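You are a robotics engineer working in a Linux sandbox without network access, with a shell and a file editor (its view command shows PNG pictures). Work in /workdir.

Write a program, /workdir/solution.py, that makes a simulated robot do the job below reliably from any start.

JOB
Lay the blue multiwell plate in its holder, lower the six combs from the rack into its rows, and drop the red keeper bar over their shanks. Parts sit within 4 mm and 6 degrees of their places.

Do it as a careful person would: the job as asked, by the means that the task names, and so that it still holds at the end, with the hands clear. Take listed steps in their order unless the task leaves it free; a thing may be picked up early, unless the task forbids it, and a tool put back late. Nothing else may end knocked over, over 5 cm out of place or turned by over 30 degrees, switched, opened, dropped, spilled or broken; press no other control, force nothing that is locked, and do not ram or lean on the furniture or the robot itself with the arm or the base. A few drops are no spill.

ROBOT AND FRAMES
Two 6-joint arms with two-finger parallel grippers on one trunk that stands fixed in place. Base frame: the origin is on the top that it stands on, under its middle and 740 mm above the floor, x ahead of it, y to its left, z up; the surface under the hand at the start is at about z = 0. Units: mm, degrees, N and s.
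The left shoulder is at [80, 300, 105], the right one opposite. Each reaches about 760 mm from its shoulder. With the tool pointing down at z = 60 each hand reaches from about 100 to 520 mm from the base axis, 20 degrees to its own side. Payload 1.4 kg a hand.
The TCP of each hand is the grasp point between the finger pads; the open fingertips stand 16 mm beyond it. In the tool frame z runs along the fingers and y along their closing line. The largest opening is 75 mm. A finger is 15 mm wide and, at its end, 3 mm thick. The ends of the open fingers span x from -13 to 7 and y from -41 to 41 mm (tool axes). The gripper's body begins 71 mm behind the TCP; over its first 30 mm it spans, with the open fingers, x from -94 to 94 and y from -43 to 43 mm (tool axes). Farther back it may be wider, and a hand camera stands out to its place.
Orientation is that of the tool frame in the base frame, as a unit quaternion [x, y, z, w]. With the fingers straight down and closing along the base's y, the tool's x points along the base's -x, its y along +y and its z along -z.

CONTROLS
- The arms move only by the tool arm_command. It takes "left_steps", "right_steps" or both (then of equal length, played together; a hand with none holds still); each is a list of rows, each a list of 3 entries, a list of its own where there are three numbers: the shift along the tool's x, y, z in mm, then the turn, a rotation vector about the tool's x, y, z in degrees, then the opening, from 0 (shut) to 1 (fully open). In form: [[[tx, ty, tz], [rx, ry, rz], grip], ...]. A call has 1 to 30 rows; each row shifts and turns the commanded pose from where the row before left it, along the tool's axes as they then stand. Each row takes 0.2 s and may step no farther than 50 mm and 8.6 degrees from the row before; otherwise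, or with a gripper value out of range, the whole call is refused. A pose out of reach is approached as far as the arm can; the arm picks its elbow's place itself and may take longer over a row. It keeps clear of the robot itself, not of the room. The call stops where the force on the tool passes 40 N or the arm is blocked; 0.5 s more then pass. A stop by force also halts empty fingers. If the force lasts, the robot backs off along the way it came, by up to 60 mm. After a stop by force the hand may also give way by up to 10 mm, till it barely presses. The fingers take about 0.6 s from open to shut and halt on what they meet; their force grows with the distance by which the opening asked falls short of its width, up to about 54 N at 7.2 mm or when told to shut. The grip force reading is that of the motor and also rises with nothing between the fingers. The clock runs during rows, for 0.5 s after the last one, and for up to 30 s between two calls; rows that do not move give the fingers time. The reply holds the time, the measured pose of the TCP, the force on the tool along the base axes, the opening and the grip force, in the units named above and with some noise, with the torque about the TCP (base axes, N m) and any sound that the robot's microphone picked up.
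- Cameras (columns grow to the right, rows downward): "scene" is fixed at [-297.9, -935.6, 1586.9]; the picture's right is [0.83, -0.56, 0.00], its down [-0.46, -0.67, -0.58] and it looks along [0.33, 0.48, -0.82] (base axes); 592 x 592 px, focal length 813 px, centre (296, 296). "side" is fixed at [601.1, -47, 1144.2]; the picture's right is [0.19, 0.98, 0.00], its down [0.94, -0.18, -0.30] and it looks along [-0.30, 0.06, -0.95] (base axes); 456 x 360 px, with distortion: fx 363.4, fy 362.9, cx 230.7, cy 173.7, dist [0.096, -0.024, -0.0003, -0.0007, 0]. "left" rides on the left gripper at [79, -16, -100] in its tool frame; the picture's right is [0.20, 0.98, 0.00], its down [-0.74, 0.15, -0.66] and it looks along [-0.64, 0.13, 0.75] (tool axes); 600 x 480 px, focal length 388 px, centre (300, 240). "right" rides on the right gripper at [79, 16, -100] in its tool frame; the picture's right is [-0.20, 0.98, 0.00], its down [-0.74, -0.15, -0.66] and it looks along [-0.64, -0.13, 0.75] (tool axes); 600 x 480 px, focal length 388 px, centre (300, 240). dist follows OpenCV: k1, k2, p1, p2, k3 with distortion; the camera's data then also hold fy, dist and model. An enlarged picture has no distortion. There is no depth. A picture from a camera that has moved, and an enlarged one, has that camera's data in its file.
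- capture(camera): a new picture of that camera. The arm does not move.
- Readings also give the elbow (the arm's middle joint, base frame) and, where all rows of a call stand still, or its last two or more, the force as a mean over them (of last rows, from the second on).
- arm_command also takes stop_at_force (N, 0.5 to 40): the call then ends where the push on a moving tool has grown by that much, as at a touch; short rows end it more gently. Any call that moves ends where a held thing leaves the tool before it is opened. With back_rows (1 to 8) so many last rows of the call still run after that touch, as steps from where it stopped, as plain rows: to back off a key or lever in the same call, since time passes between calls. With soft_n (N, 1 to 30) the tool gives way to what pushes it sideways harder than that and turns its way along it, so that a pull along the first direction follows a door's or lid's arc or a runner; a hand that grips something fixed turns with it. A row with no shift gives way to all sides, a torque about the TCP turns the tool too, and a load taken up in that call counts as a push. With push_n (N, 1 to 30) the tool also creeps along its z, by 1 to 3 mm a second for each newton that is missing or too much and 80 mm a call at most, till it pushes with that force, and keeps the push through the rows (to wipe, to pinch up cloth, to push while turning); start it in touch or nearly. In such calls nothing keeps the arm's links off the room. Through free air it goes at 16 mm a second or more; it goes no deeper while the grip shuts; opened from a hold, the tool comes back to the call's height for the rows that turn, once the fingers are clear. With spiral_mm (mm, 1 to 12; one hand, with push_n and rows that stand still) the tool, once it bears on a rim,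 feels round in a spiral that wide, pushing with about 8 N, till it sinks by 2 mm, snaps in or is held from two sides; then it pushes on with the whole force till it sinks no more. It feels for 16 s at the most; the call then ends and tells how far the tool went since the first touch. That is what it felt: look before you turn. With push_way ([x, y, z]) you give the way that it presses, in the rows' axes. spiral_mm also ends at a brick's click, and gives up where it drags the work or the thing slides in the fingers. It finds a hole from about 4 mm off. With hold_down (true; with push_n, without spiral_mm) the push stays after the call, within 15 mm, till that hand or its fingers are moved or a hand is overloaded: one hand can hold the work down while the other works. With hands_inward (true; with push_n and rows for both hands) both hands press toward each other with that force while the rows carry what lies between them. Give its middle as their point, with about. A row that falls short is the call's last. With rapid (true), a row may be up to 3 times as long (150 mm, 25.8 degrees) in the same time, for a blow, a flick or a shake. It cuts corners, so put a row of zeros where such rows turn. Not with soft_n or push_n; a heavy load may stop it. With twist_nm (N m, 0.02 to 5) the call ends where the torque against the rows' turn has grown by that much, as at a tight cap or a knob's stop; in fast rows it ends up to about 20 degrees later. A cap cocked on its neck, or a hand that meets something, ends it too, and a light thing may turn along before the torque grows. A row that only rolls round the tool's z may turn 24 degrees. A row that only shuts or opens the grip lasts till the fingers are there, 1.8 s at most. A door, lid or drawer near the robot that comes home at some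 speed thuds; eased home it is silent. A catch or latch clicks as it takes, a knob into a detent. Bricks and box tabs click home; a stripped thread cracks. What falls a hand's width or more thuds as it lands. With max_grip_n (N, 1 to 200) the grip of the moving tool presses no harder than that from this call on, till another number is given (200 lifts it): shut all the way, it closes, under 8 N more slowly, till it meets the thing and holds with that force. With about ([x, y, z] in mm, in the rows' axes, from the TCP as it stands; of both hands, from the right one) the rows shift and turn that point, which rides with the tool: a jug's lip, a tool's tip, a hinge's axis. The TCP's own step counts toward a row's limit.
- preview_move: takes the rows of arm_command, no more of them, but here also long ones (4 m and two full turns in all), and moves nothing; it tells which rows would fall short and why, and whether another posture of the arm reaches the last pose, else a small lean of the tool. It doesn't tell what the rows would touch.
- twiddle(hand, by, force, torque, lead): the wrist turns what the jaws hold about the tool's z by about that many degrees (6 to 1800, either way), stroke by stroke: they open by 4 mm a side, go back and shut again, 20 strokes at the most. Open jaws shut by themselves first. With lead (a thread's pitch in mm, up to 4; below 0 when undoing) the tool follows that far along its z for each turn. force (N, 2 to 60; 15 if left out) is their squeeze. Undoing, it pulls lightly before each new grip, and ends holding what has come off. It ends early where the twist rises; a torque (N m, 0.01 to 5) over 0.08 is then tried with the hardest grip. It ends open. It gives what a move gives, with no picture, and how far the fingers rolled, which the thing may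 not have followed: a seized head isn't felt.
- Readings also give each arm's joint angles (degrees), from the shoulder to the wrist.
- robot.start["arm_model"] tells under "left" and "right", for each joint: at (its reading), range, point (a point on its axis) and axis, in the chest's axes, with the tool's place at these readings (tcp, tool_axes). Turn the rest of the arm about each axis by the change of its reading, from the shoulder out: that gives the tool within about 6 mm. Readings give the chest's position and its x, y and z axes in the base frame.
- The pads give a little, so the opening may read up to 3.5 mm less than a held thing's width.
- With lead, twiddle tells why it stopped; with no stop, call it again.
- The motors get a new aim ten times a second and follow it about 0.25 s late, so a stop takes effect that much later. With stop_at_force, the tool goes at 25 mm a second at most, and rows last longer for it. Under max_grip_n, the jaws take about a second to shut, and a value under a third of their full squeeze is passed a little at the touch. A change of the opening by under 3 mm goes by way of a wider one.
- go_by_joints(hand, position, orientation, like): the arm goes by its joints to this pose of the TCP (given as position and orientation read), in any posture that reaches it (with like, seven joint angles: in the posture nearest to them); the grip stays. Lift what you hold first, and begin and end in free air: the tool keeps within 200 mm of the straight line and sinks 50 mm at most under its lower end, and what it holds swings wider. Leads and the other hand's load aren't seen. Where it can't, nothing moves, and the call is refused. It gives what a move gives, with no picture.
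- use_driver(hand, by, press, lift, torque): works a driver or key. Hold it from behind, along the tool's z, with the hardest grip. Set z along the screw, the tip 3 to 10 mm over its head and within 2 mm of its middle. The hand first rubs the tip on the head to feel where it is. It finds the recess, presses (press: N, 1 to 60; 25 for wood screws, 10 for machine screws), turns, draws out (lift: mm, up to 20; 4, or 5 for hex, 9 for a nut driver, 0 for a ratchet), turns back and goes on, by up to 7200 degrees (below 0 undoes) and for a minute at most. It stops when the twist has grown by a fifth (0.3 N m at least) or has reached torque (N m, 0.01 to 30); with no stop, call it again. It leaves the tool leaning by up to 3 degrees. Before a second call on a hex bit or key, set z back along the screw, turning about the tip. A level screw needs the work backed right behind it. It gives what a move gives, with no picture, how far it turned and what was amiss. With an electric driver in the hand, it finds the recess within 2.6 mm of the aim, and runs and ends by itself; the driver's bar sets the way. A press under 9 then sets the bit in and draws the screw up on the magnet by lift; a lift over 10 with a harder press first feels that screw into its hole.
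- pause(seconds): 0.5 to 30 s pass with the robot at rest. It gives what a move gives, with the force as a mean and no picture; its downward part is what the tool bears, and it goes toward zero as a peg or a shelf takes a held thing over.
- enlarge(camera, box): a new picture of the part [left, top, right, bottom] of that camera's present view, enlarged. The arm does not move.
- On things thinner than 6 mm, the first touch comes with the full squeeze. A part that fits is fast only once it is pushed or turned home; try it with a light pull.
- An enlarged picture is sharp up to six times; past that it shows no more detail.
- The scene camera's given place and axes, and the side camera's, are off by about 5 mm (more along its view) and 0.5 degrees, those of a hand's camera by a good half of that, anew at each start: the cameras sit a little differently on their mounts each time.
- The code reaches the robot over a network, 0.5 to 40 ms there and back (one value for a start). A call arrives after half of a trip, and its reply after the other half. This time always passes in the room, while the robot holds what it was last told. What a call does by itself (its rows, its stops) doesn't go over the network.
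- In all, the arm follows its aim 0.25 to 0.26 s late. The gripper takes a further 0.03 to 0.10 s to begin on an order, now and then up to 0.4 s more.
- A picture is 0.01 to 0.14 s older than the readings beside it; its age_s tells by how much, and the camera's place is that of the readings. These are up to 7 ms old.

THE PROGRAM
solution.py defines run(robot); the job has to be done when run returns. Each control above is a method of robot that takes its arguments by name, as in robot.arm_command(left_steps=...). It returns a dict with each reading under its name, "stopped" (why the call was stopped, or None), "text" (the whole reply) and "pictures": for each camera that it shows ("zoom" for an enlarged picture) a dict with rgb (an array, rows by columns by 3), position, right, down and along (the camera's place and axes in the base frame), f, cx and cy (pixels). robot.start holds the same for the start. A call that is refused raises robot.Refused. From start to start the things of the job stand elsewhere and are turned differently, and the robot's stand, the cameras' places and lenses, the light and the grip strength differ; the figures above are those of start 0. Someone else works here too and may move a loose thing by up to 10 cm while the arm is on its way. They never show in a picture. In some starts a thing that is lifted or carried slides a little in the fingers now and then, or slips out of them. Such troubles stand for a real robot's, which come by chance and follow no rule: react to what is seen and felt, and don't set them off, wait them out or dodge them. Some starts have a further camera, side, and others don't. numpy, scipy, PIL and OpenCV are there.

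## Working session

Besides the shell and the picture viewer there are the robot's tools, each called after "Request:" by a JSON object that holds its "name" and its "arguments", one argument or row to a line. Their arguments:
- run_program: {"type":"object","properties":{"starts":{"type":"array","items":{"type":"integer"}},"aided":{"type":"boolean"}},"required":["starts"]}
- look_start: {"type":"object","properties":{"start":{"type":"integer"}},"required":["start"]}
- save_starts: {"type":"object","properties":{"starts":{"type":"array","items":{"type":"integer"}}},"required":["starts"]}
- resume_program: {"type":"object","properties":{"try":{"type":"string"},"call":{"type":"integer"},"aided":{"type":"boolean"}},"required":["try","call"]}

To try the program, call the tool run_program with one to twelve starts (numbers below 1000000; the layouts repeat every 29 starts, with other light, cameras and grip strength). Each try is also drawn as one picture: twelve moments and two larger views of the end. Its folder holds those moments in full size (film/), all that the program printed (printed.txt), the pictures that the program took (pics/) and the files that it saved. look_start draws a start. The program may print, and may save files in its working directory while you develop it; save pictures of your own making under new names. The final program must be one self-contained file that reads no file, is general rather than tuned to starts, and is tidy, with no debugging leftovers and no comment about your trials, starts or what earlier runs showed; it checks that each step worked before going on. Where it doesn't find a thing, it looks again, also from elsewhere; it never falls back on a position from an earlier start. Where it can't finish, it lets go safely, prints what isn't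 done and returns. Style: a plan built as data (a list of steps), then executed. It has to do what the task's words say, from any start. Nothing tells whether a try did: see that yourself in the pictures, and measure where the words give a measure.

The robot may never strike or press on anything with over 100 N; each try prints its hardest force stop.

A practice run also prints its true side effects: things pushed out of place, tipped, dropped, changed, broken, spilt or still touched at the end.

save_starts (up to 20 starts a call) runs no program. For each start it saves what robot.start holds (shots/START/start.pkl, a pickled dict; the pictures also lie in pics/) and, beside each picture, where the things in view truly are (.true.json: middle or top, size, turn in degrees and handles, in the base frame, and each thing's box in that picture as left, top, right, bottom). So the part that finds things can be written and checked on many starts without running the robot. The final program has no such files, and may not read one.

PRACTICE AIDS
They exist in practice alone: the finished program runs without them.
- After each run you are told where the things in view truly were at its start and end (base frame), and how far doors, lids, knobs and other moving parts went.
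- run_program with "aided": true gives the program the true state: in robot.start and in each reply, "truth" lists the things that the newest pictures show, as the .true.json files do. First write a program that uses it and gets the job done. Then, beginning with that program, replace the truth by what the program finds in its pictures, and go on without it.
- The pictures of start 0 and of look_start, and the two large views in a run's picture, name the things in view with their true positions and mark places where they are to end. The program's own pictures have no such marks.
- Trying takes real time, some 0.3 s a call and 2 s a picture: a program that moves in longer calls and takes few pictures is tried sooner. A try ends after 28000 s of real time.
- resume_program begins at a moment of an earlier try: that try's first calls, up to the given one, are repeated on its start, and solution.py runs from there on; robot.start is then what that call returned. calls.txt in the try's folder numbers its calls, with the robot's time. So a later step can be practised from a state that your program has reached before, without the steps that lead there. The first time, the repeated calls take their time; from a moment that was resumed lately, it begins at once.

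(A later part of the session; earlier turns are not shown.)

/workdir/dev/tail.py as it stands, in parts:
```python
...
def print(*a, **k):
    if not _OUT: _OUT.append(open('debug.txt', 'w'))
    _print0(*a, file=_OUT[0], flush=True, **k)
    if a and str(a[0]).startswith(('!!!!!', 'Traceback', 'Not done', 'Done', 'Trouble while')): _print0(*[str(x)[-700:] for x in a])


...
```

View /tmp/t.png

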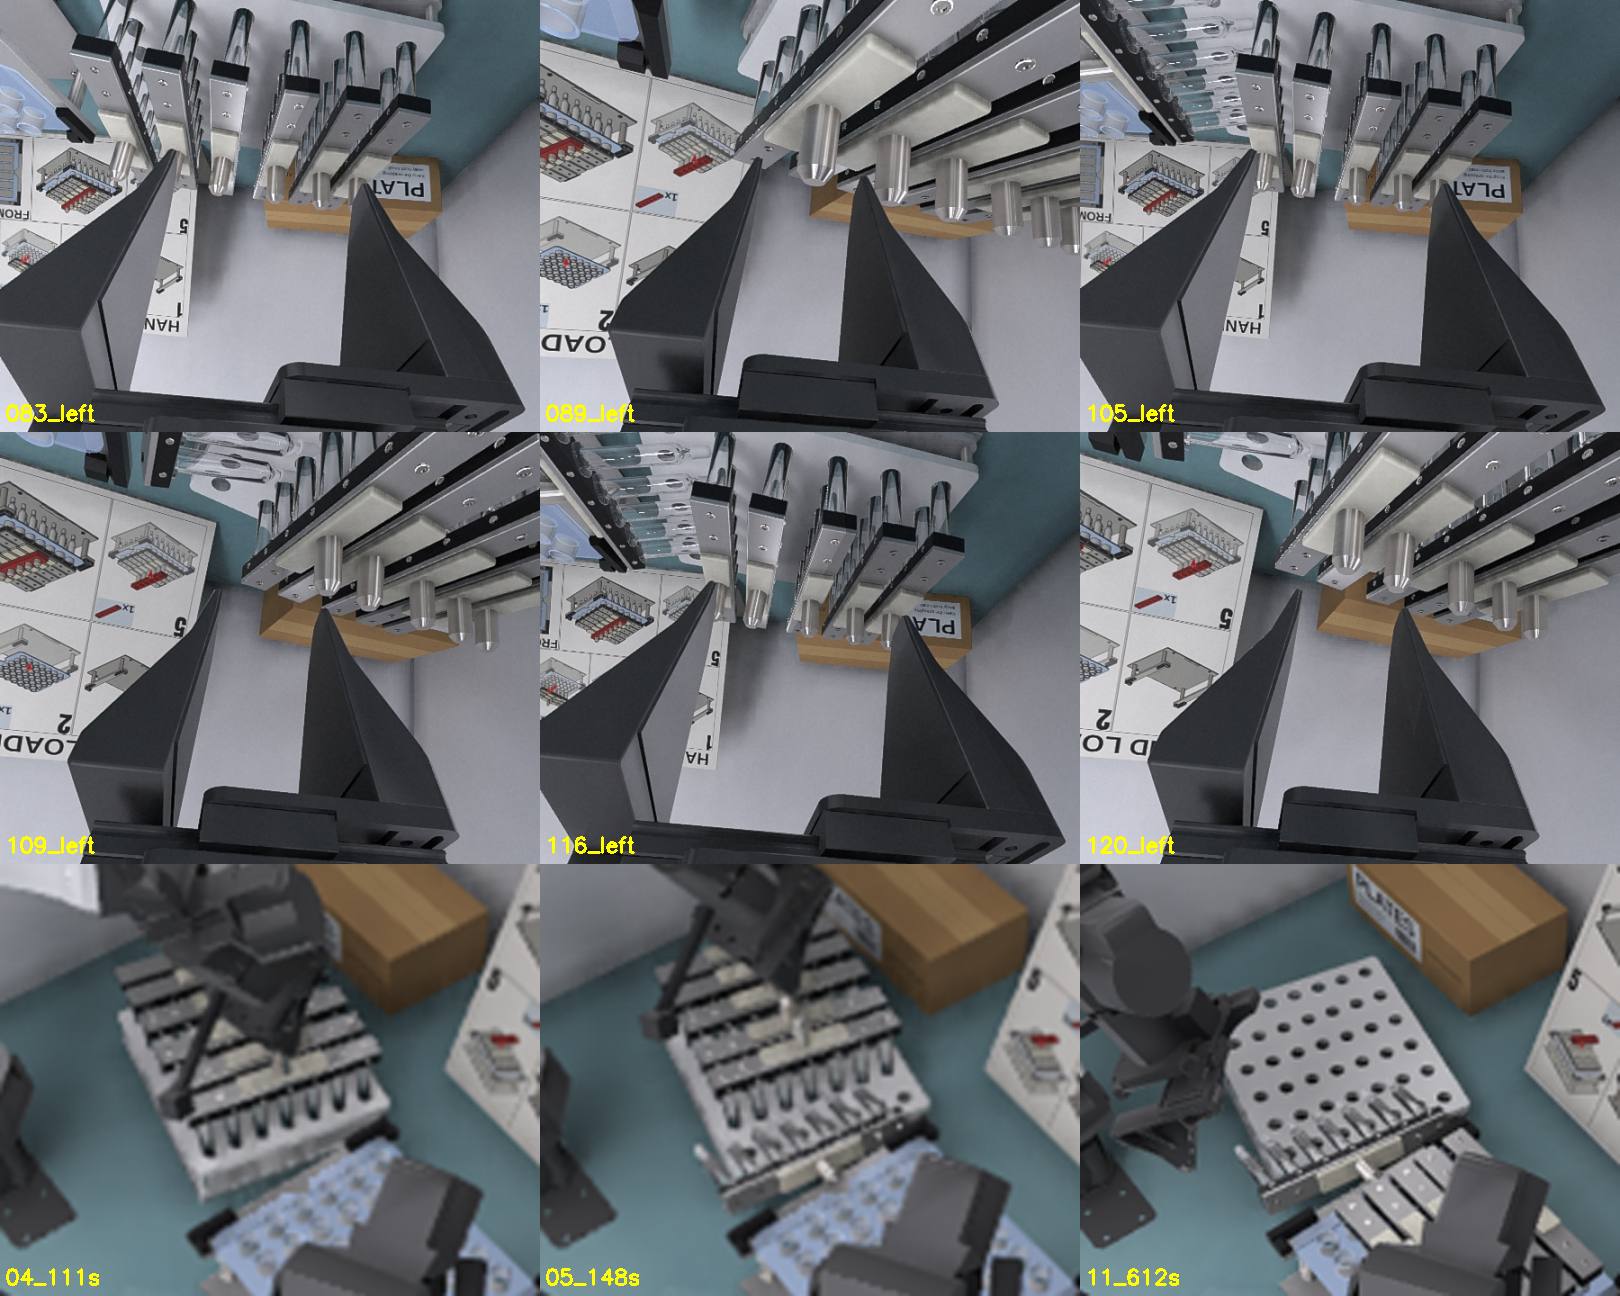

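Request:
{"name": "run_program", "arguments": {
  "starts": [290,292,294,296,298,300,302,305,308,310,315,316]
}}

```text
start 290: the program ran to its end; ended at 461 s after 336 calls; force stops 0; side effects: none; picture: runs/039_start290/film.png
truly, at the start (base frame, mm): blue multiwell plate middle [284.0, -337.0, 44.0], turned -52.0 degrees; slim pipette comb middle [426.0, 188.0, 81.0], turned 2.0 degrees; slim pipette comb middle [424.0, 230.0, 81.0], turned 2.0 degrees; slim pipette comb middle [422.0, 272.0, 81.0], turned 2.0 degrees; slim pipette comb middle [421.0, 314.0, 81.0], turned 2.0 degrees; slim pipette comb middle [419.0, 356.0, 81.0], turned 2.0 degrees; slim pipette comb middle [417.0, 398.0, 81.0], turned 2.0 degrees; keeper bar middle [235.0, -504.0, 7.0], turned 66.0 degrees; six-row rack middle [422.0, 291.0, 23.0], turned 2.0 degrees; rest block middle [284.0, -337.0, 17.0], turned -52.0 degrees; tube case middle [638.0, -447.0, 43.0], turned -89.0 degrees; plate case middle [638.0, 403.0, 43.0], turned -91.0 degrees; leaflet middle [645.0, 13.0, 142.0], turned -88.0 degrees
truly, at the end (base frame, mm): blue multiwell plate middle [308.0, -22.0, 86.0], turned -90.0 degrees; slim pipette comb middle [385.0, -22.0, 79.0], turned -90.0 degrees; slim pipette comb middle [353.0, -21.0, 79.0], turned -90.0 degrees; slim pipette comb middle [324.0, -22.0, 79.0], turned -90.0 degrees; slim pipette comb middle [294.0, -21.0, 79.0], turned -90.0 degrees; slim pipette comb middle [264.0, -22.0, 79.0], turned -90.0 degrees; slim pipette comb middle [233.0, -22.0, 79.0], turned -90.0 degrees; keeper bar middle [309.0, -22.0, 127.0], turned 90.0 degrees; rest block middle [284.0, -337.0, 17.0], turned -52.0 degrees; six-row rack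 middle [422.0, 291.0, 23.0], turned 2.0 degrees
Trouble: the left arm was stopped: stopped in row 3 (left hand): the held thing left the tool; the commanded pose is now the measured one
Done: plate, six combs and keeper bar are in place.

start 292: the program ran to its end; ended at 441 s after 316 calls; force stops 0; side effects: none; picture: runs/039_start292/film.png
truly, at the start (base frame, mm): blue multiwell plate middle [297.0, -258.0, 44.0], turned -110.0 degrees; slim pipette comb middle [335.0, 192.0, 81.0], turned -25.0 degrees; slim pipette comb middle [353.0, 230.0, 81.0], turned -25.0 degrees; slim pipette comb middle [371.0, 269.0, 81.0], turned -25.0 degrees; slim pipette comb middle [388.0, 307.0, 81.0], turned -25.0 degrees; slim pipette comb middle [406.0, 345.0, 81.0], turned -25.0 degrees; slim pipette comb middle [424.0, 383.0, 81.0], turned -25.0 degrees; keeper bar middle [375.0, -457.0, 7.0], turned 36.0 degrees; rest block middle [297.0, -258.0, 17.0], turned -110.0 degrees; six-row rack middle [379.0, 286.0, 23.0], turned -25.0 degrees; tube case middle [638.0, -447.0, 43.0], turned -89.0 degrees; leaflet middle [642.0, 0.0, 142.0], turned -89.0 degrees; plate case middle [638.0, 403.0, 43.0], turned -91.0 degrees
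truly, at the end (base frame, mm): blue multiwell plate middle [309.0, -23.0, 86.0], turned -90.0 degrees; slim pipette comb middle [386.0, -23.0, 79.0], turned -90.0 degrees; slim pipette comb middle [355.0, -22.0, 79.0], turned -90.0 degrees; slim pipette comb middle [325.0, -22.0, 79.0], turned -90.0 degrees; slim pipette comb middle [295.0, -23.0, 79.0], turned -90.0 degrees; slim pipette comb middle [264.0, -24.0, 79.0], turned -90.0 degrees; slim pipette comb middle [234.0, -24.0, 79.0], turned -90.0 degrees; keeper bar middle [309.0, -23.0, 127.0], turned 91.0 degrees; rest block middle [297.0, -258.0, 17.0], turned -110.0 degrees; six-row rack middle [379.0, 286.0, 23.0], turned -25.0 degrees
Done: plate, six combs and keeper bar are in place.

start 294: the program ran to its end; ended at 553 s after 390 calls; force stops 0; side effects: none; picture: runs/039_start294/film.png
truly, at the start (base frame, mm): blue multiwell plate middle [330.0, -283.0, 44.0], turned -94.0 degrees; slim pipette comb middle [315.0, 227.0, 81.0], turned 12.0 degrees; slim pipette comb middle [306.0, 268.0, 81.0], turned 12.0 degrees; slim pipette comb middle [297.0, 309.0, 81.0], turned 12.0 degrees; slim pipette comb middle [288.0, 350.0, 81.0], turned 12.0 degrees; slim pipette comb middle [279.0, 391.0, 81.0], turned 12.0 degrees; slim pipette comb middle [270.0, 432.0, 81.0], turned 12.0 degrees; keeper bar middle [475.0, -382.0, 7.0], turned -8.0 degrees; rest block middle [330.0, -283.0, 17.0], turned -94.0 degrees; six-row rack middle [293.0, 328.0, 23.0], turned 12.0 degrees; plate case middle [638.0, 403.0, 43.0], turned -91.0 degrees; tube case middle [638.0, -447.0, 43.0], turned -89.0 degrees; leaflet middle [581.0, -34.0, 142.0], turned -88.0 degrees
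truly, at the end (base frame, mm): blue multiwell plate middle [309.0, -23.0, 86.0], turned -90.0 degrees; slim pipette comb middle [386.0, -23.0, 79.0], turned -90.0 degrees; slim pipette comb middle [355.0, -22.0, 79.0], turned -90.0 degrees; slim pipette comb middle [325.0, -23.0, 79.0], turned -90.0 degrees; slim pipette comb middle [294.0, -23.0, 79.0], turned -90.0 degrees; slim pipette comb middle [264.0, -23.0, 79.0], turned -90.0 degrees; slim pipette comb middle [234.0, -23.0, 79.0], turned -90.0 degrees; keeper bar middle [310.0, -23.0, 127.0], turned 90.0 degrees; rest block middle [330.0, -283.0, 17.0], turned -94.0 degrees; six-row rack middle [293.0, 328.0, 23.0], turned 12.0 degrees
Trouble: the comb 1 has slipped out of the fingers
Trouble: the left arm was stopped: stopped in row 9 (left hand): the held thing left the tool; the commanded pose is now the measured one
Trouble: the comb 4 has slipped out of the fingers
Done: plate, six combs and keeper bar are in place.

start 296: the program ran to its end; ended at 429 s after 311 calls; force stops 0; side effects: none; picture: runs/039_start296/film.png
truly, at the start (base frame, mm): blue multiwell plate middle [251.0, -346.0, 44.0], turned -73.0 degrees; slim pipette comb middle [313.0, 134.0, 81.0], turned -16.0 degrees; slim pipette comb middle [325.0, 174.0, 81.0], turned -16.0 degrees; slim pipette comb middle [335.0, 211.0, 81.0], turned -16.0 degrees; slim pipette comb middle [348.0, 255.0, 81.0], turned -16.0 degrees; slim pipette comb middle [359.0, 295.0, 81.0], turned -16.0 degrees; slim pipette comb middle [371.0, 335.0, 81.0], turned -16.0 degrees; keeper bar middle [289.0, -554.0, 7.0], turned -155.0 degrees; six-row rack middle [342.0, 233.0, 23.0], turned -16.0 degrees; rest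 block middle [251.0, -346.0, 17.0], turned -73.0 degrees; leaflet middle [585.0, -75.0, 142.0], turned -93.0 degrees; tube case middle [588.0, -497.0, 43.0], turned -89.0 degrees; plate case middle [588.0, 353.0, 43.0], turned -91.0 degrees
truly, at the end (base frame, mm): blue multiwell plate middle [258.0, -73.0, 86.0], turned -90.0 degrees; slim pipette comb middle [335.0, -73.0, 79.0], turned -90.0 degrees; slim pipette comb middle [305.0, -73.0, 79.0], turned -90.0 degrees; slim pipette comb middle [274.0, -74.0, 79.0], turned -90.0 degrees; slim pipette comb middle [244.0, -73.0, 79.0], turned -90.0 degrees; slim pipette comb middle [214.0, -73.0, 79.0], turned -90.0 degrees; slim pipette comb middle [183.0, -74.0, 79.0], turned -90.0 degrees; keeper bar middle [259.0, -73.0, 127.0], turned -90.0 degrees; rest block middle [251.0, -346.0, 17.0], turned -73.0 degrees; six-row rack middle [342.0, 233.0, 23.0], turned -16.0 degrees
Done: plate, six combs and keeper bar are in place.

start 298: the program ran to its end; ended at 425 s after 296 calls; force stops 0; side effects: none; picture: runs/039_start298/film.png
truly, at the start (base frame, mm): blue multiwell plate middle [339.0, -284.0, 44.0], turned -100.0 degrees; slim pipette comb middle [398.0, 186.0, 81.0], turned 0.0 degrees; slim pipette comb middle [398.0, 228.0, 81.0], turned 0.0 degrees; slim pipette comb middle [398.0, 270.0, 81.0], turned 0.0 degrees; slim pipette comb middle [399.0, 312.0, 81.0], turned 0.0 degrees; slim pipette comb middle [399.0, 354.0, 81.0], turned 0.0 degrees; slim pipette comb middle [400.0, 396.0, 81.0], turned 0.0 degrees; keeper bar middle [445.0, -477.0, 7.0], turned -41.0 degrees; rest block middle [339.0, -284.0, 17.0], turned -100.0 degrees; six-row rack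 middle [399.0, 289.0, 23.0], turned 0.0 degrees; leaflet middle [586.0, -71.0, 142.0], turned -95.0 degrees; tube case middle [638.0, -447.0, 43.0], turned -89.0 degrees; plate case middle [638.0, 403.0, 43.0], turned -91.0 degrees
truly, at the end (base frame, mm): blue multiwell plate middle [308.0, -22.0, 86.0], turned -90.0 degrees; slim pipette comb middle [385.0, -21.0, 79.0], turned -90.0 degrees; slim pipette comb middle [354.0, -22.0, 79.0], turned -90.0 degrees; slim pipette comb middle [324.0, -23.0, 79.0], turned -90.0 degrees; slim pipette comb middle [293.0, -21.0, 79.0], turned -90.0 degrees; slim pipette comb middle [264.0, -23.0, 79.0], turned -90.0 degrees; slim pipette comb middle [234.0, -23.0, 79.0], turned -90.0 degrees; keeper bar middle [309.0, -22.0, 127.0], turned -89.0 degrees; rest block middle [339.0, -284.0, 17.0], turned -100.0 degrees; six-row rack middle [399.0, 289.0, 23.0], turned 0.0 degrees; leaflet middle [586.0, -71.0, 142.0], turned -95.0 degrees
Done: plate, six combs and keeper bar are in place.

start 300: the program ran to its end; ended at 450 s after 312 calls; force stops 0; side effects: none; picture: runs/039_start300/film.png
truly, at the start (base frame, mm): blue multiwell plate middle [301.0, -364.0, 44.0], turned -102.0 degrees; slim pipette comb middle [243.0, 178.0, 81.0], turned -22.0 degrees; slim pipette comb middle [260.0, 216.0, 81.0], turned -22.0 degrees; slim pipette comb middle [274.0, 256.0, 81.0], turned -22.0 degrees; slim pipette comb middle [288.0, 291.0, 81.0], turned -22.0 degrees; slim pipette comb middle [305.0, 331.0, 81.0], turned -22.0 degrees; slim pipette comb middle [322.0, 372.0, 81.0], turned -22.0 degrees; keeper bar middle [333.0, -550.0, 7.0], turned -48.0 degrees; rest block middle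 [301.0, -364.0, 17.0], turned -102.0 degrees; six-row rack middle [282.0, 273.0, 23.0], turned -22.0 degrees; plate case middle [588.0, 353.0, 43.0], turned -92.0 degrees; leaflet middle [553.0, -111.0, 142.0], turned -97.0 degrees; tube case middle [588.0, -497.0, 43.0], turned -89.0 degrees
truly, at the end (base frame, mm): blue multiwell plate middle [259.0, -73.0, 86.0], turned -90.0 degrees; slim pipette comb middle [336.0, -73.0, 79.0], turned -90.0 degrees; slim pipette comb middle [305.0, -73.0, 79.0], turned -90.0 degrees; slim pipette comb middle [275.0, -73.0, 79.0], turned -90.0 degrees; slim pipette comb middle [245.0, -73.0, 79.0], turned -90.0 degrees; slim pipette comb middle [214.0, -72.0, 79.0], turned -90.0 degrees; slim pipette comb middle [184.0, -73.0, 79.0], turned -90.0 degrees; keeper bar middle [260.0, -72.0, 127.0], turned -90.0 degrees; rest block middle [301.0, -364.0, 17.0], turned -102.0 degrees; six-row rack middle [282.0, 273.0, 23.0], turned -22.0 degrees; leaflet middle [553.0, -111.0, 142.0], turned -97.0 degrees
Done: plate, six combs and keeper bar are in place.

start 302: the program ran to its end; ended at 464 s after 321 calls; force stops 0; side effects: none; picture: runs/039_start302/film.png
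truly, at the start (base frame, mm): blue multiwell plate middle [368.0, -399.0, 44.0], turned -91.0 degrees; slim pipette comb middle [427.0, 157.0, 81.0], turned 7.0 degrees; slim pipette comb middle [422.0, 199.0, 81.0], turned 7.0 degrees; slim pipette comb middle [417.0, 240.0, 81.0], turned 7.0 degrees; slim pipette comb middle [411.0, 282.0, 81.0], turned 7.0 degrees; slim pipette comb middle [406.0, 324.0, 81.0], turned 7.0 degrees; slim pipette comb middle [400.0, 365.0, 81.0], turned 7.0 degrees; keeper bar middle [368.0, -569.0, 7.0], turned 75.0 degrees; rest block middle [368.0, -399.0, 17.0], turned -91.0 degrees; six-row rack middle [414.0, 259.0, 23.0], turned 7.0 degrees; leaflet middle [604.0, -121.0, 142.0], turned -96.0 degrees; tube case middle [638.0, -497.0, 43.0], turned -89.0 degrees; plate case middle [638.0, 353.0, 43.0], turned -91.0 degrees
truly, at the end (base frame, mm): blue multiwell plate middle [309.0, -73.0, 86.0], turned -90.0 degrees; slim pipette comb middle [386.0, -73.0, 79.0], turned -90.0 degrees; slim pipette comb middle [355.0, -74.0, 79.0], turned -90.0 degrees; slim pipette comb middle [325.0, -73.0, 79.0], turned -90.0 degrees; slim pipette comb middle [294.0, -72.0, 79.0], turned -90.0 degrees; slim pipette comb middle [264.0, -73.0, 79.0], turned -90.0 degrees; slim pipette comb middle [233.0, -72.0, 79.0], turned -90.0 degrees; keeper bar middle [309.0, -73.0, 127.0], turned 89.0 degrees; rest block middle [368.0, -399.0, 17.0], turned -91.0 degrees; six-row rack middle [414.0, 259.0, 23.0], turned 7.0 degrees
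Done: plate, six combs and keeper bar are in place.

start 305: the program ran to its end; ended at 443 s after 321 calls; force stops 0; side effects: none; picture: runs/039_start305/film.png
truly, at the start (base frame, mm): blue multiwell plate middle [313.0, -296.0, 44.0], turned -56.0 degrees; slim pipette comb middle [318.0, 234.0, 81.0], turned -21.0 degrees; slim pipette comb middle [333.0, 273.0, 81.0], turned -21.0 degrees; slim pipette comb middle [348.0, 312.0, 81.0], turned -21.0 degrees; slim pipette comb middle [363.0, 351.0, 81.0], turned -21.0 degrees; slim pipette comb middle [378.0, 390.0, 81.0], turned -21.0 degrees; slim pipette comb middle [393.0, 430.0, 81.0], turned -21.0 degrees; keeper bar middle [317.0, -456.0, 7.0], turned 90.0 degrees; rest block middle [313.0, -296.0, 17.0], turned -56.0 degrees; six-row rack middle [355.0, 330.0, 23.0], turned -21.0 degrees; tube case middle [638.0, -447.0, 43.0], turned -89.0 degrees; plate case middle [638.0, 403.0, 43.0], turned -92.0 degrees; leaflet middle [621.0, -56.0, 142.0], turned -85.0 degrees
truly, at the end (base frame, mm): blue multiwell plate middle [308.0, -23.0, 86.0], turned -90.0 degrees; slim pipette comb middle [386.0, -23.0, 79.0], turned -90.0 degrees; slim pipette comb middle [355.0, -23.0, 79.0], turned -90.0 degrees; slim pipette comb middle [324.0, -23.0, 79.0], turned -90.0 degrees; slim pipette comb middle [294.0, -23.0, 79.0], turned -90.0 degrees; slim pipette comb middle [264.0, -23.0, 79.0], turned -90.0 degrees; slim pipette comb middle [233.0, -24.0, 79.0], turned -90.0 degrees; keeper bar middle [309.0, -23.0, 127.0], turned 90.0 degrees; rest block middle [313.0, -296.0, 17.0], turned -56.0 degrees; six-row rack middle [355.0, 330.0, 23.0], turned -21.0 degrees
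Trouble: the comb 1 doesn't sit in its place
Done: plate, six combs and keeper bar are in place.

start 308: the program ran to its end; ended at 449 s after 325 calls; force stops 0; side effects: none; picture: runs/039_start308/film.png
truly, at the start (base frame, mm): blue multiwell plate middle [362.0, -322.0, 44.0], turned -107.0 degrees; slim pipette comb middle [372.0, 109.0, 81.0], turned 4.0 degrees; slim pipette comb middle [369.0, 151.0, 81.0], turned 4.0 degrees; slim pipette comb middle [366.0, 193.0, 81.0], turned 4.0 degrees; slim pipette comb middle [364.0, 235.0, 81.0], turned 4.0 degrees; slim pipette comb middle [361.0, 277.0, 81.0], turned 4.0 degrees; slim pipette comb middle [359.0, 319.0, 81.0], turned 4.0 degrees; keeper bar middle [236.0, -561.0, 7.0], turned 24.0 degrees; rest block middle [362.0, -322.0, 17.0], turned -107.0 degrees; six-row rack middle [365.0, 212.0, 23.0], turned 4.0 degrees; plate case middle [588.0, 353.0, 43.0], turned -91.0 degrees; tube case middle [588.0, -497.0, 43.0], turned -89.0 degrees; leaflet middle [601.0, -75.0, 142.0], turned -90.0 degrees
truly, at the end (base frame, mm): blue multiwell plate middle [258.0, -73.0, 86.0], turned -90.0 degrees; slim pipette comb middle [335.0, -74.0, 79.0], turned -90.0 degrees; slim pipette comb middle [305.0, -73.0, 79.0], turned -90.0 degrees; slim pipette comb middle [275.0, -73.0, 79.0], turned -90.0 degrees; slim pipette comb middle [245.0, -73.0, 79.0], turned -90.0 degrees; slim pipette comb middle [214.0, -73.0, 79.0], turned -90.0 degrees; slim pipette comb middle [183.0, -74.0, 79.0], turned -90.0 degrees; keeper bar middle [260.0, -73.0, 127.0], turned 90.0 degrees; rest block middle [362.0, -322.0, 17.0], turned -107.0 degrees; six-row rack middle [365.0, 212.0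, 23.0], turned 4.0 degrees
Done: plate, six combs and keeper bar are in place.

start 310: the program ran to its end; ended at 427 s after 312 calls; force stops 0; side effects: none; picture: runs/039_start310/film.png
truly, at the start (base frame, mm): blue multiwell plate middle [333.0, -294.0, 44.0], turned -86.0 degrees; slim pipette comb middle [379.0, 155.0, 81.0], turned 1.0 degrees; slim pipette comb middle [378.0, 193.0, 81.0], turned 1.0 degrees; slim pipette comb middle [377.0, 239.0, 81.0], turned 1.0 degrees; slim pipette comb middle [376.0, 281.0, 81.0], turned 1.0 degrees; slim pipette comb middle [374.0, 323.0, 81.0], turned 1.0 degrees; slim pipette comb middle [373.0, 365.0, 81.0], turned 1.0 degrees; keeper bar middle [450.0, -513.0, 7.0], turned 141.0 degrees; six-row rack middle [376.0, 258.0, 23.0], turned 1.0 degrees; rest block middle [333.0, -294.0, 17.0], turned -86.0 degrees; tube case middle [638.0, -447.0, 43.0], turned -89.0 degrees; leaflet middle [594.0, -39.0, 142.0], turned -90.0 degrees; plate case middle [638.0, 403.0, 43.0], turned -92.0 degrees
truly, at the end (base frame, mm): blue multiwell plate middle [309.0, -22.0, 86.0], turned -90.0 degrees; slim pipette comb middle [386.0, -22.0, 79.0], turned -90.0 degrees; slim pipette comb middle [355.0, -22.0, 79.0], turned -90.0 degrees; slim pipette comb middle [325.0, -23.0, 79.0], turned -90.0 degrees; slim pipette comb middle [294.0, -23.0, 79.0], turned -90.0 degrees; slim pipette comb middle [264.0, -22.0, 79.0], turned -90.0 degrees; slim pipette comb middle [234.0, -23.0, 79.0], turned -90.0 degrees; keeper bar middle [310.0, -23.0, 127.0], turned 90.0 degrees; rest block middle [333.0, -294.0, 17.0], turned -86.0 degrees; six-row rack middle [376.0, 258.0, 23.0], turned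 1.0 degrees
Done: plate, six combs and keeper bar are in place.

start 315: the program ran to its end; ended at 446 s after 319 calls; force stops 0; side effects: none; picture: runs/039_start315/film.png
truly, at the start (base frame, mm): blue multiwell plate middle [317.0, -348.0, 44.0], turned -64.0 degrees; slim pipette comb middle [291.0, 157.0, 81.0], turned -27.0 degrees; slim pipette comb middle [310.0, 195.0, 81.0], turned -27.0 degrees; slim pipette comb middle [328.0, 232.0, 81.0], turned -27.0 degrees; slim pipette comb middle [348.0, 269.0, 81.0], turned -27.0 degrees; slim pipette comb middle [366.0, 307.0, 81.0], turned -27.0 degrees; slim pipette comb middle [386.0, 344.0, 81.0], turned -27.0 degrees; keeper bar middle [383.0, -549.0, 7.0], turned -111.0 degrees; rest block middle [317.0, -348.0, 17.0], turned -64.0 degrees; six-row rack middle [337.0, 249.0, 23.0], turned -27.0 degrees; tube case middle [588.0, -497.0, 43.0], turned -89.0 degrees; plate case middle [588.0, 353.0, 43.0], turned -92.0 degrees; leaflet middle [589.0, -33.0, 142.0], turned -88.0 degrees
truly, at the end (base frame, mm): blue multiwell plate middle [259.0, -73.0, 86.0], turned -90.0 degrees; slim pipette comb middle [336.0, -73.0, 79.0], turned -90.0 degrees; slim pipette comb middle [305.0, -73.0, 79.0], turned -90.0 degrees; slim pipette comb middle [275.0, -73.0, 79.0], turned -90.0 degrees; slim pipette comb middle [244.0, -74.0, 79.0], turned -90.0 degrees; slim pipette comb middle [214.0, -74.0, 79.0], turned -90.0 degrees; slim pipette comb middle [184.0, -74.0, 79.0], turned -90.0 degrees; keeper bar middle [260.0, -73.0, 127.0], turned -89.0 degrees; rest block middle [317.0, -348.0, 17.0], turned -64.0 degrees; six-row rack middle [337.0, 249.0, 23.0], turned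 -27.0 degrees
Done: plate, six combs and keeper bar are in place.

start 316: the program ran to its end; ended at 427 s after 317 calls; force stops 0; side effects: none; picture: runs/039_start316/film.png
truly, at the start (base frame, mm): blue multiwell plate middle [303.0, -281.0, 44.0], turned -72.0 degrees; slim pipette comb middle [252.0, 230.0, 81.0], turned -14.0 degrees; slim pipette comb middle [262.0, 274.0, 81.0], turned -14.0 degrees; slim pipette comb middle [272.0, 315.0, 81.0], turned -14.0 degrees; slim pipette comb middle [282.0, 355.0, 81.0], turned -14.0 degrees; slim pipette comb middle [292.0, 396.0, 81.0], turned -14.0 degrees; slim pipette comb middle [302.0, 437.0, 81.0], turned -14.0 degrees; keeper bar middle [417.0, -428.0, 7.0], turned -105.0 degrees; rest block middle [303.0, -281.0, 17.0], turned -72.0 degrees; six-row rack middle [277.0, 333.0, 23.0], turned -14.0 degrees; plate case middle [638.0, 403.0, 43.0], turned -92.0 degrees; tube case middle [638.0, -447.0, 43.0], turned -89.0 degrees; leaflet middle [601.0, 43.0, 142.0], turned -91.0 degrees
truly, at the end (base frame, mm): blue multiwell plate middle [309.0, -22.0, 86.0], turned -90.0 degrees; slim pipette comb middle [386.0, -23.0, 79.0], turned -90.0 degrees; slim pipette comb middle [355.0, -23.0, 79.0], turned -90.0 degrees; slim pipette comb middle [325.0, -23.0, 79.0], turned -90.0 degrees; slim pipette comb middle [294.0, -23.0, 79.0], turned -90.0 degrees; slim pipette comb middle [264.0, -23.0, 79.0], turned -90.0 degrees; slim pipette comb middle [233.0, -23.0, 79.0], turned -90.0 degrees; keeper bar middle [309.0, -23.0, 127.0], turned -90.0 degrees; rest block middle [303.0, -281.0, 17.0], turned -72.0 degrees; six-row rack middle [277.0, 333.0, 23.0], turned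 -14.0 degrees
Done: plate, six combs and keeper bar are in place.
```

```bash
cd /workdir && md5sum solution.py v/solution038.py && wc -l solution.py && python3 -c "import ast;ast.parse(open('solution.py').read());print('ok')" && ls runs | tail -30 && grep -nE "open\(|truth|pickle|imwrite|\.save\(|start [0-9]|trial" solution.py | head
```

```text
a85826dfdc1a0e20285a01e191499621  solution.py
a85826dfdc1a0e20285a01e191499621  v/solution038.py
1310 solution.py
ok
037_start239
037_start242
037_start244
037_start248
037_start251
037_start253
037_start255
037_start256
037_start258
038_start262
038_start270
038_start272
038_start274
038_start283
038_start285
038_start286
038_start289
038_start314
039_start290
039_start292
039_start294
039_start296
039_start298
039_start300
039_start302
039_start305
039_start308
039_start310
039_start315
039_start316
470:        trial = body.at(T)
471:        fit, = adjust([(view, trial)], {trial: (15, 15, 15, 3, 3, 3)}, COARSE)
472:        return facing(trial.T, yaw_of(body.T)), fit
892:            trial = part.at(tool @ part.held @ level(0, 0, -drop, twist))
893:            fit, = adjust([(view, trial)], {trial: grip_slack(tool, trial.T)}, WIDE)
894:            tried.append((fit.share - 0.03 * bool(tried), trial.T))
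```

View /workdir/runs/039_start316/film.png

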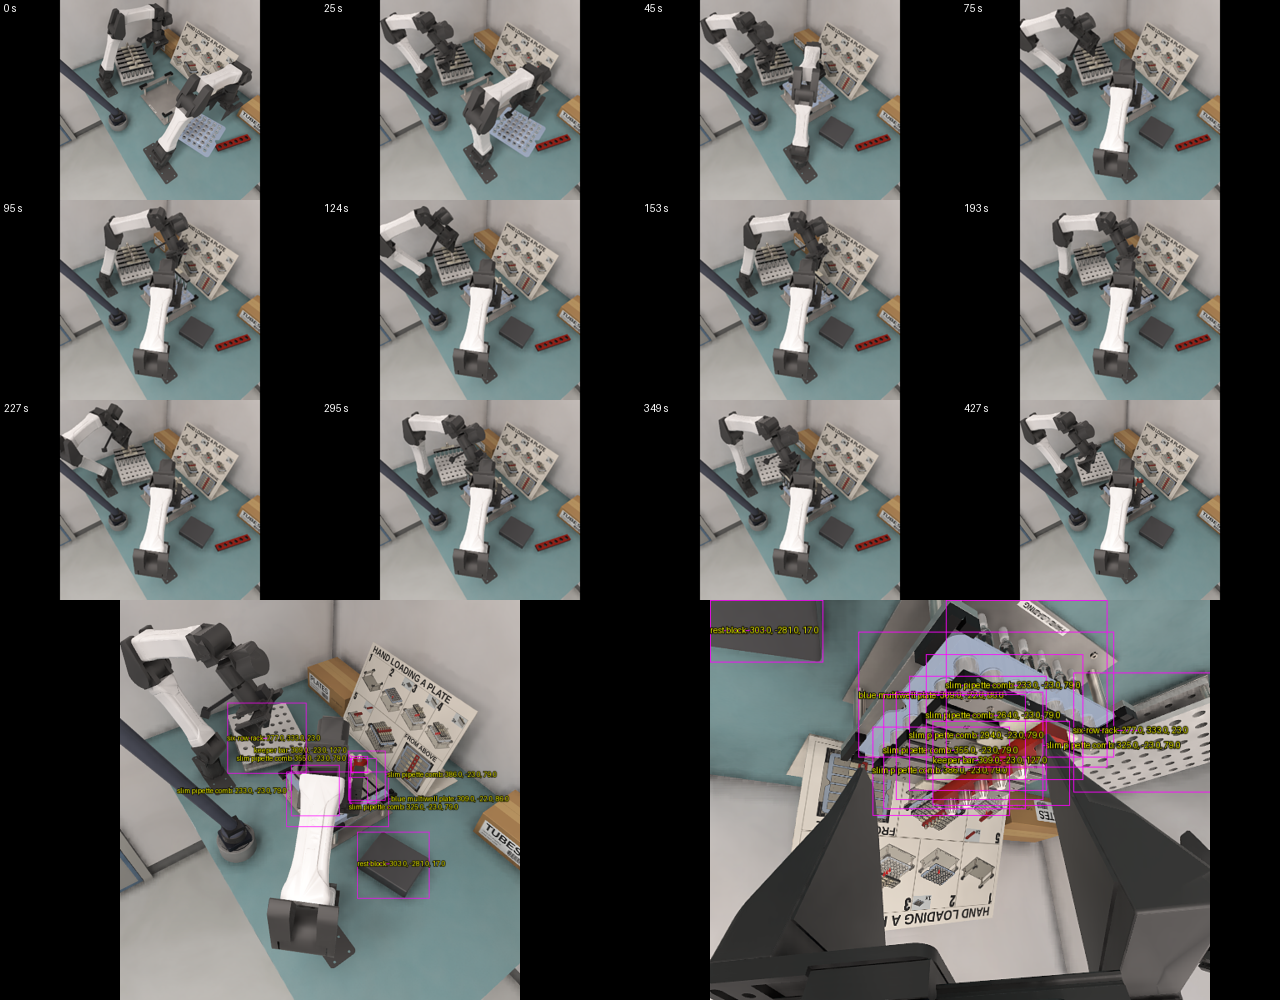

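```bash
cd /workdir/runs && for d in 038_* 039_*; do echo "== $d"; cut -c1-170 $d/printed.txt | head -12; done
```

```text
== 038_start262
Done: plate, six combs and keeper bar are in place.
== 038_start270
Trouble: the comb 1 has slipped out of the fingers
Trouble: the left arm was stopped: stopped in row 9 (left hand): the held thing left the tool; the commanded pose is now the measured one
Trouble: the comb 1 isn't where it was
Trouble: the comb 4 has slipped out of the fingers
Trouble: the comb 6 isn't where it was
Trouble: the rack is nowhere to be seen
Trouble: the rack is nowhere to be seen
Trouble: the rack is nowhere to be seen
Trouble: the rack is nowhere to be seen
Trouble: the rack is nowhere to be seen
Not done: lower comb 6 into its row; drop the keeper bar over the shanks; take the hands clear; see that all is in place
== 038_start272
Done: plate, six combs and keeper bar are in place.
== 038_start274
Done: plate, six combs and keeper bar are in place.
== 038_start283
Done: plate, six combs and keeper bar are in place.
== 038_start285
Trouble: the left arm was stopped: stopped in row 8 (left hand): the held thing left the tool; the commanded pose is now the measured one
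Done: plate, six combs and keeper bar are in place.
== 038_start286
Done: plate, six combs and keeper bar are in place.
== 038_start289
Done: plate, six combs and keeper bar are in place.
== 038_start314
Done: plate, six combs and keeper bar are in place.
== 039_start290
Trouble: the left arm was stopped: stopped in row 3 (left hand): the held thing left the tool; the commanded pose is now the measured one
Done: plate, six combs and keeper bar are in place.
== 039_start292
Done: plate, six combs and keeper bar are in place.
== 039_start294
Trouble: the comb 1 has slipped out of the fingers
Trouble: the left arm was stopped: stopped in row 9 (left hand): the held thing left the tool; the commanded pose is now the measured one
Trouble: the comb 4 has slipped out of the fingers
Done: plate, six combs and keeper bar are in place.
== 039_start296
Done: plate, six combs and keeper bar are in place.
== 039_start298
Done: plate, six combs and keeper bar are in place.
== 039_start300
Done: plate, six combs and keeper bar are in place.
== 039_start302
Done: plate, six combs and keeper bar are in place.
== 039_start305
Trouble: the comb 1 doesn't sit in its place
Done: plate, six combs and keeper bar are in place.
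== 039_start308
Done: plate, six combs and keeper bar are in place.
== 039_start310
Done: plate, six combs and keeper bar are in place.
== 039_start315
Done: plate, six combs and keeper bar are in place.
== 039_start316
Done: plate, six combs and keeper bar are in place.
```

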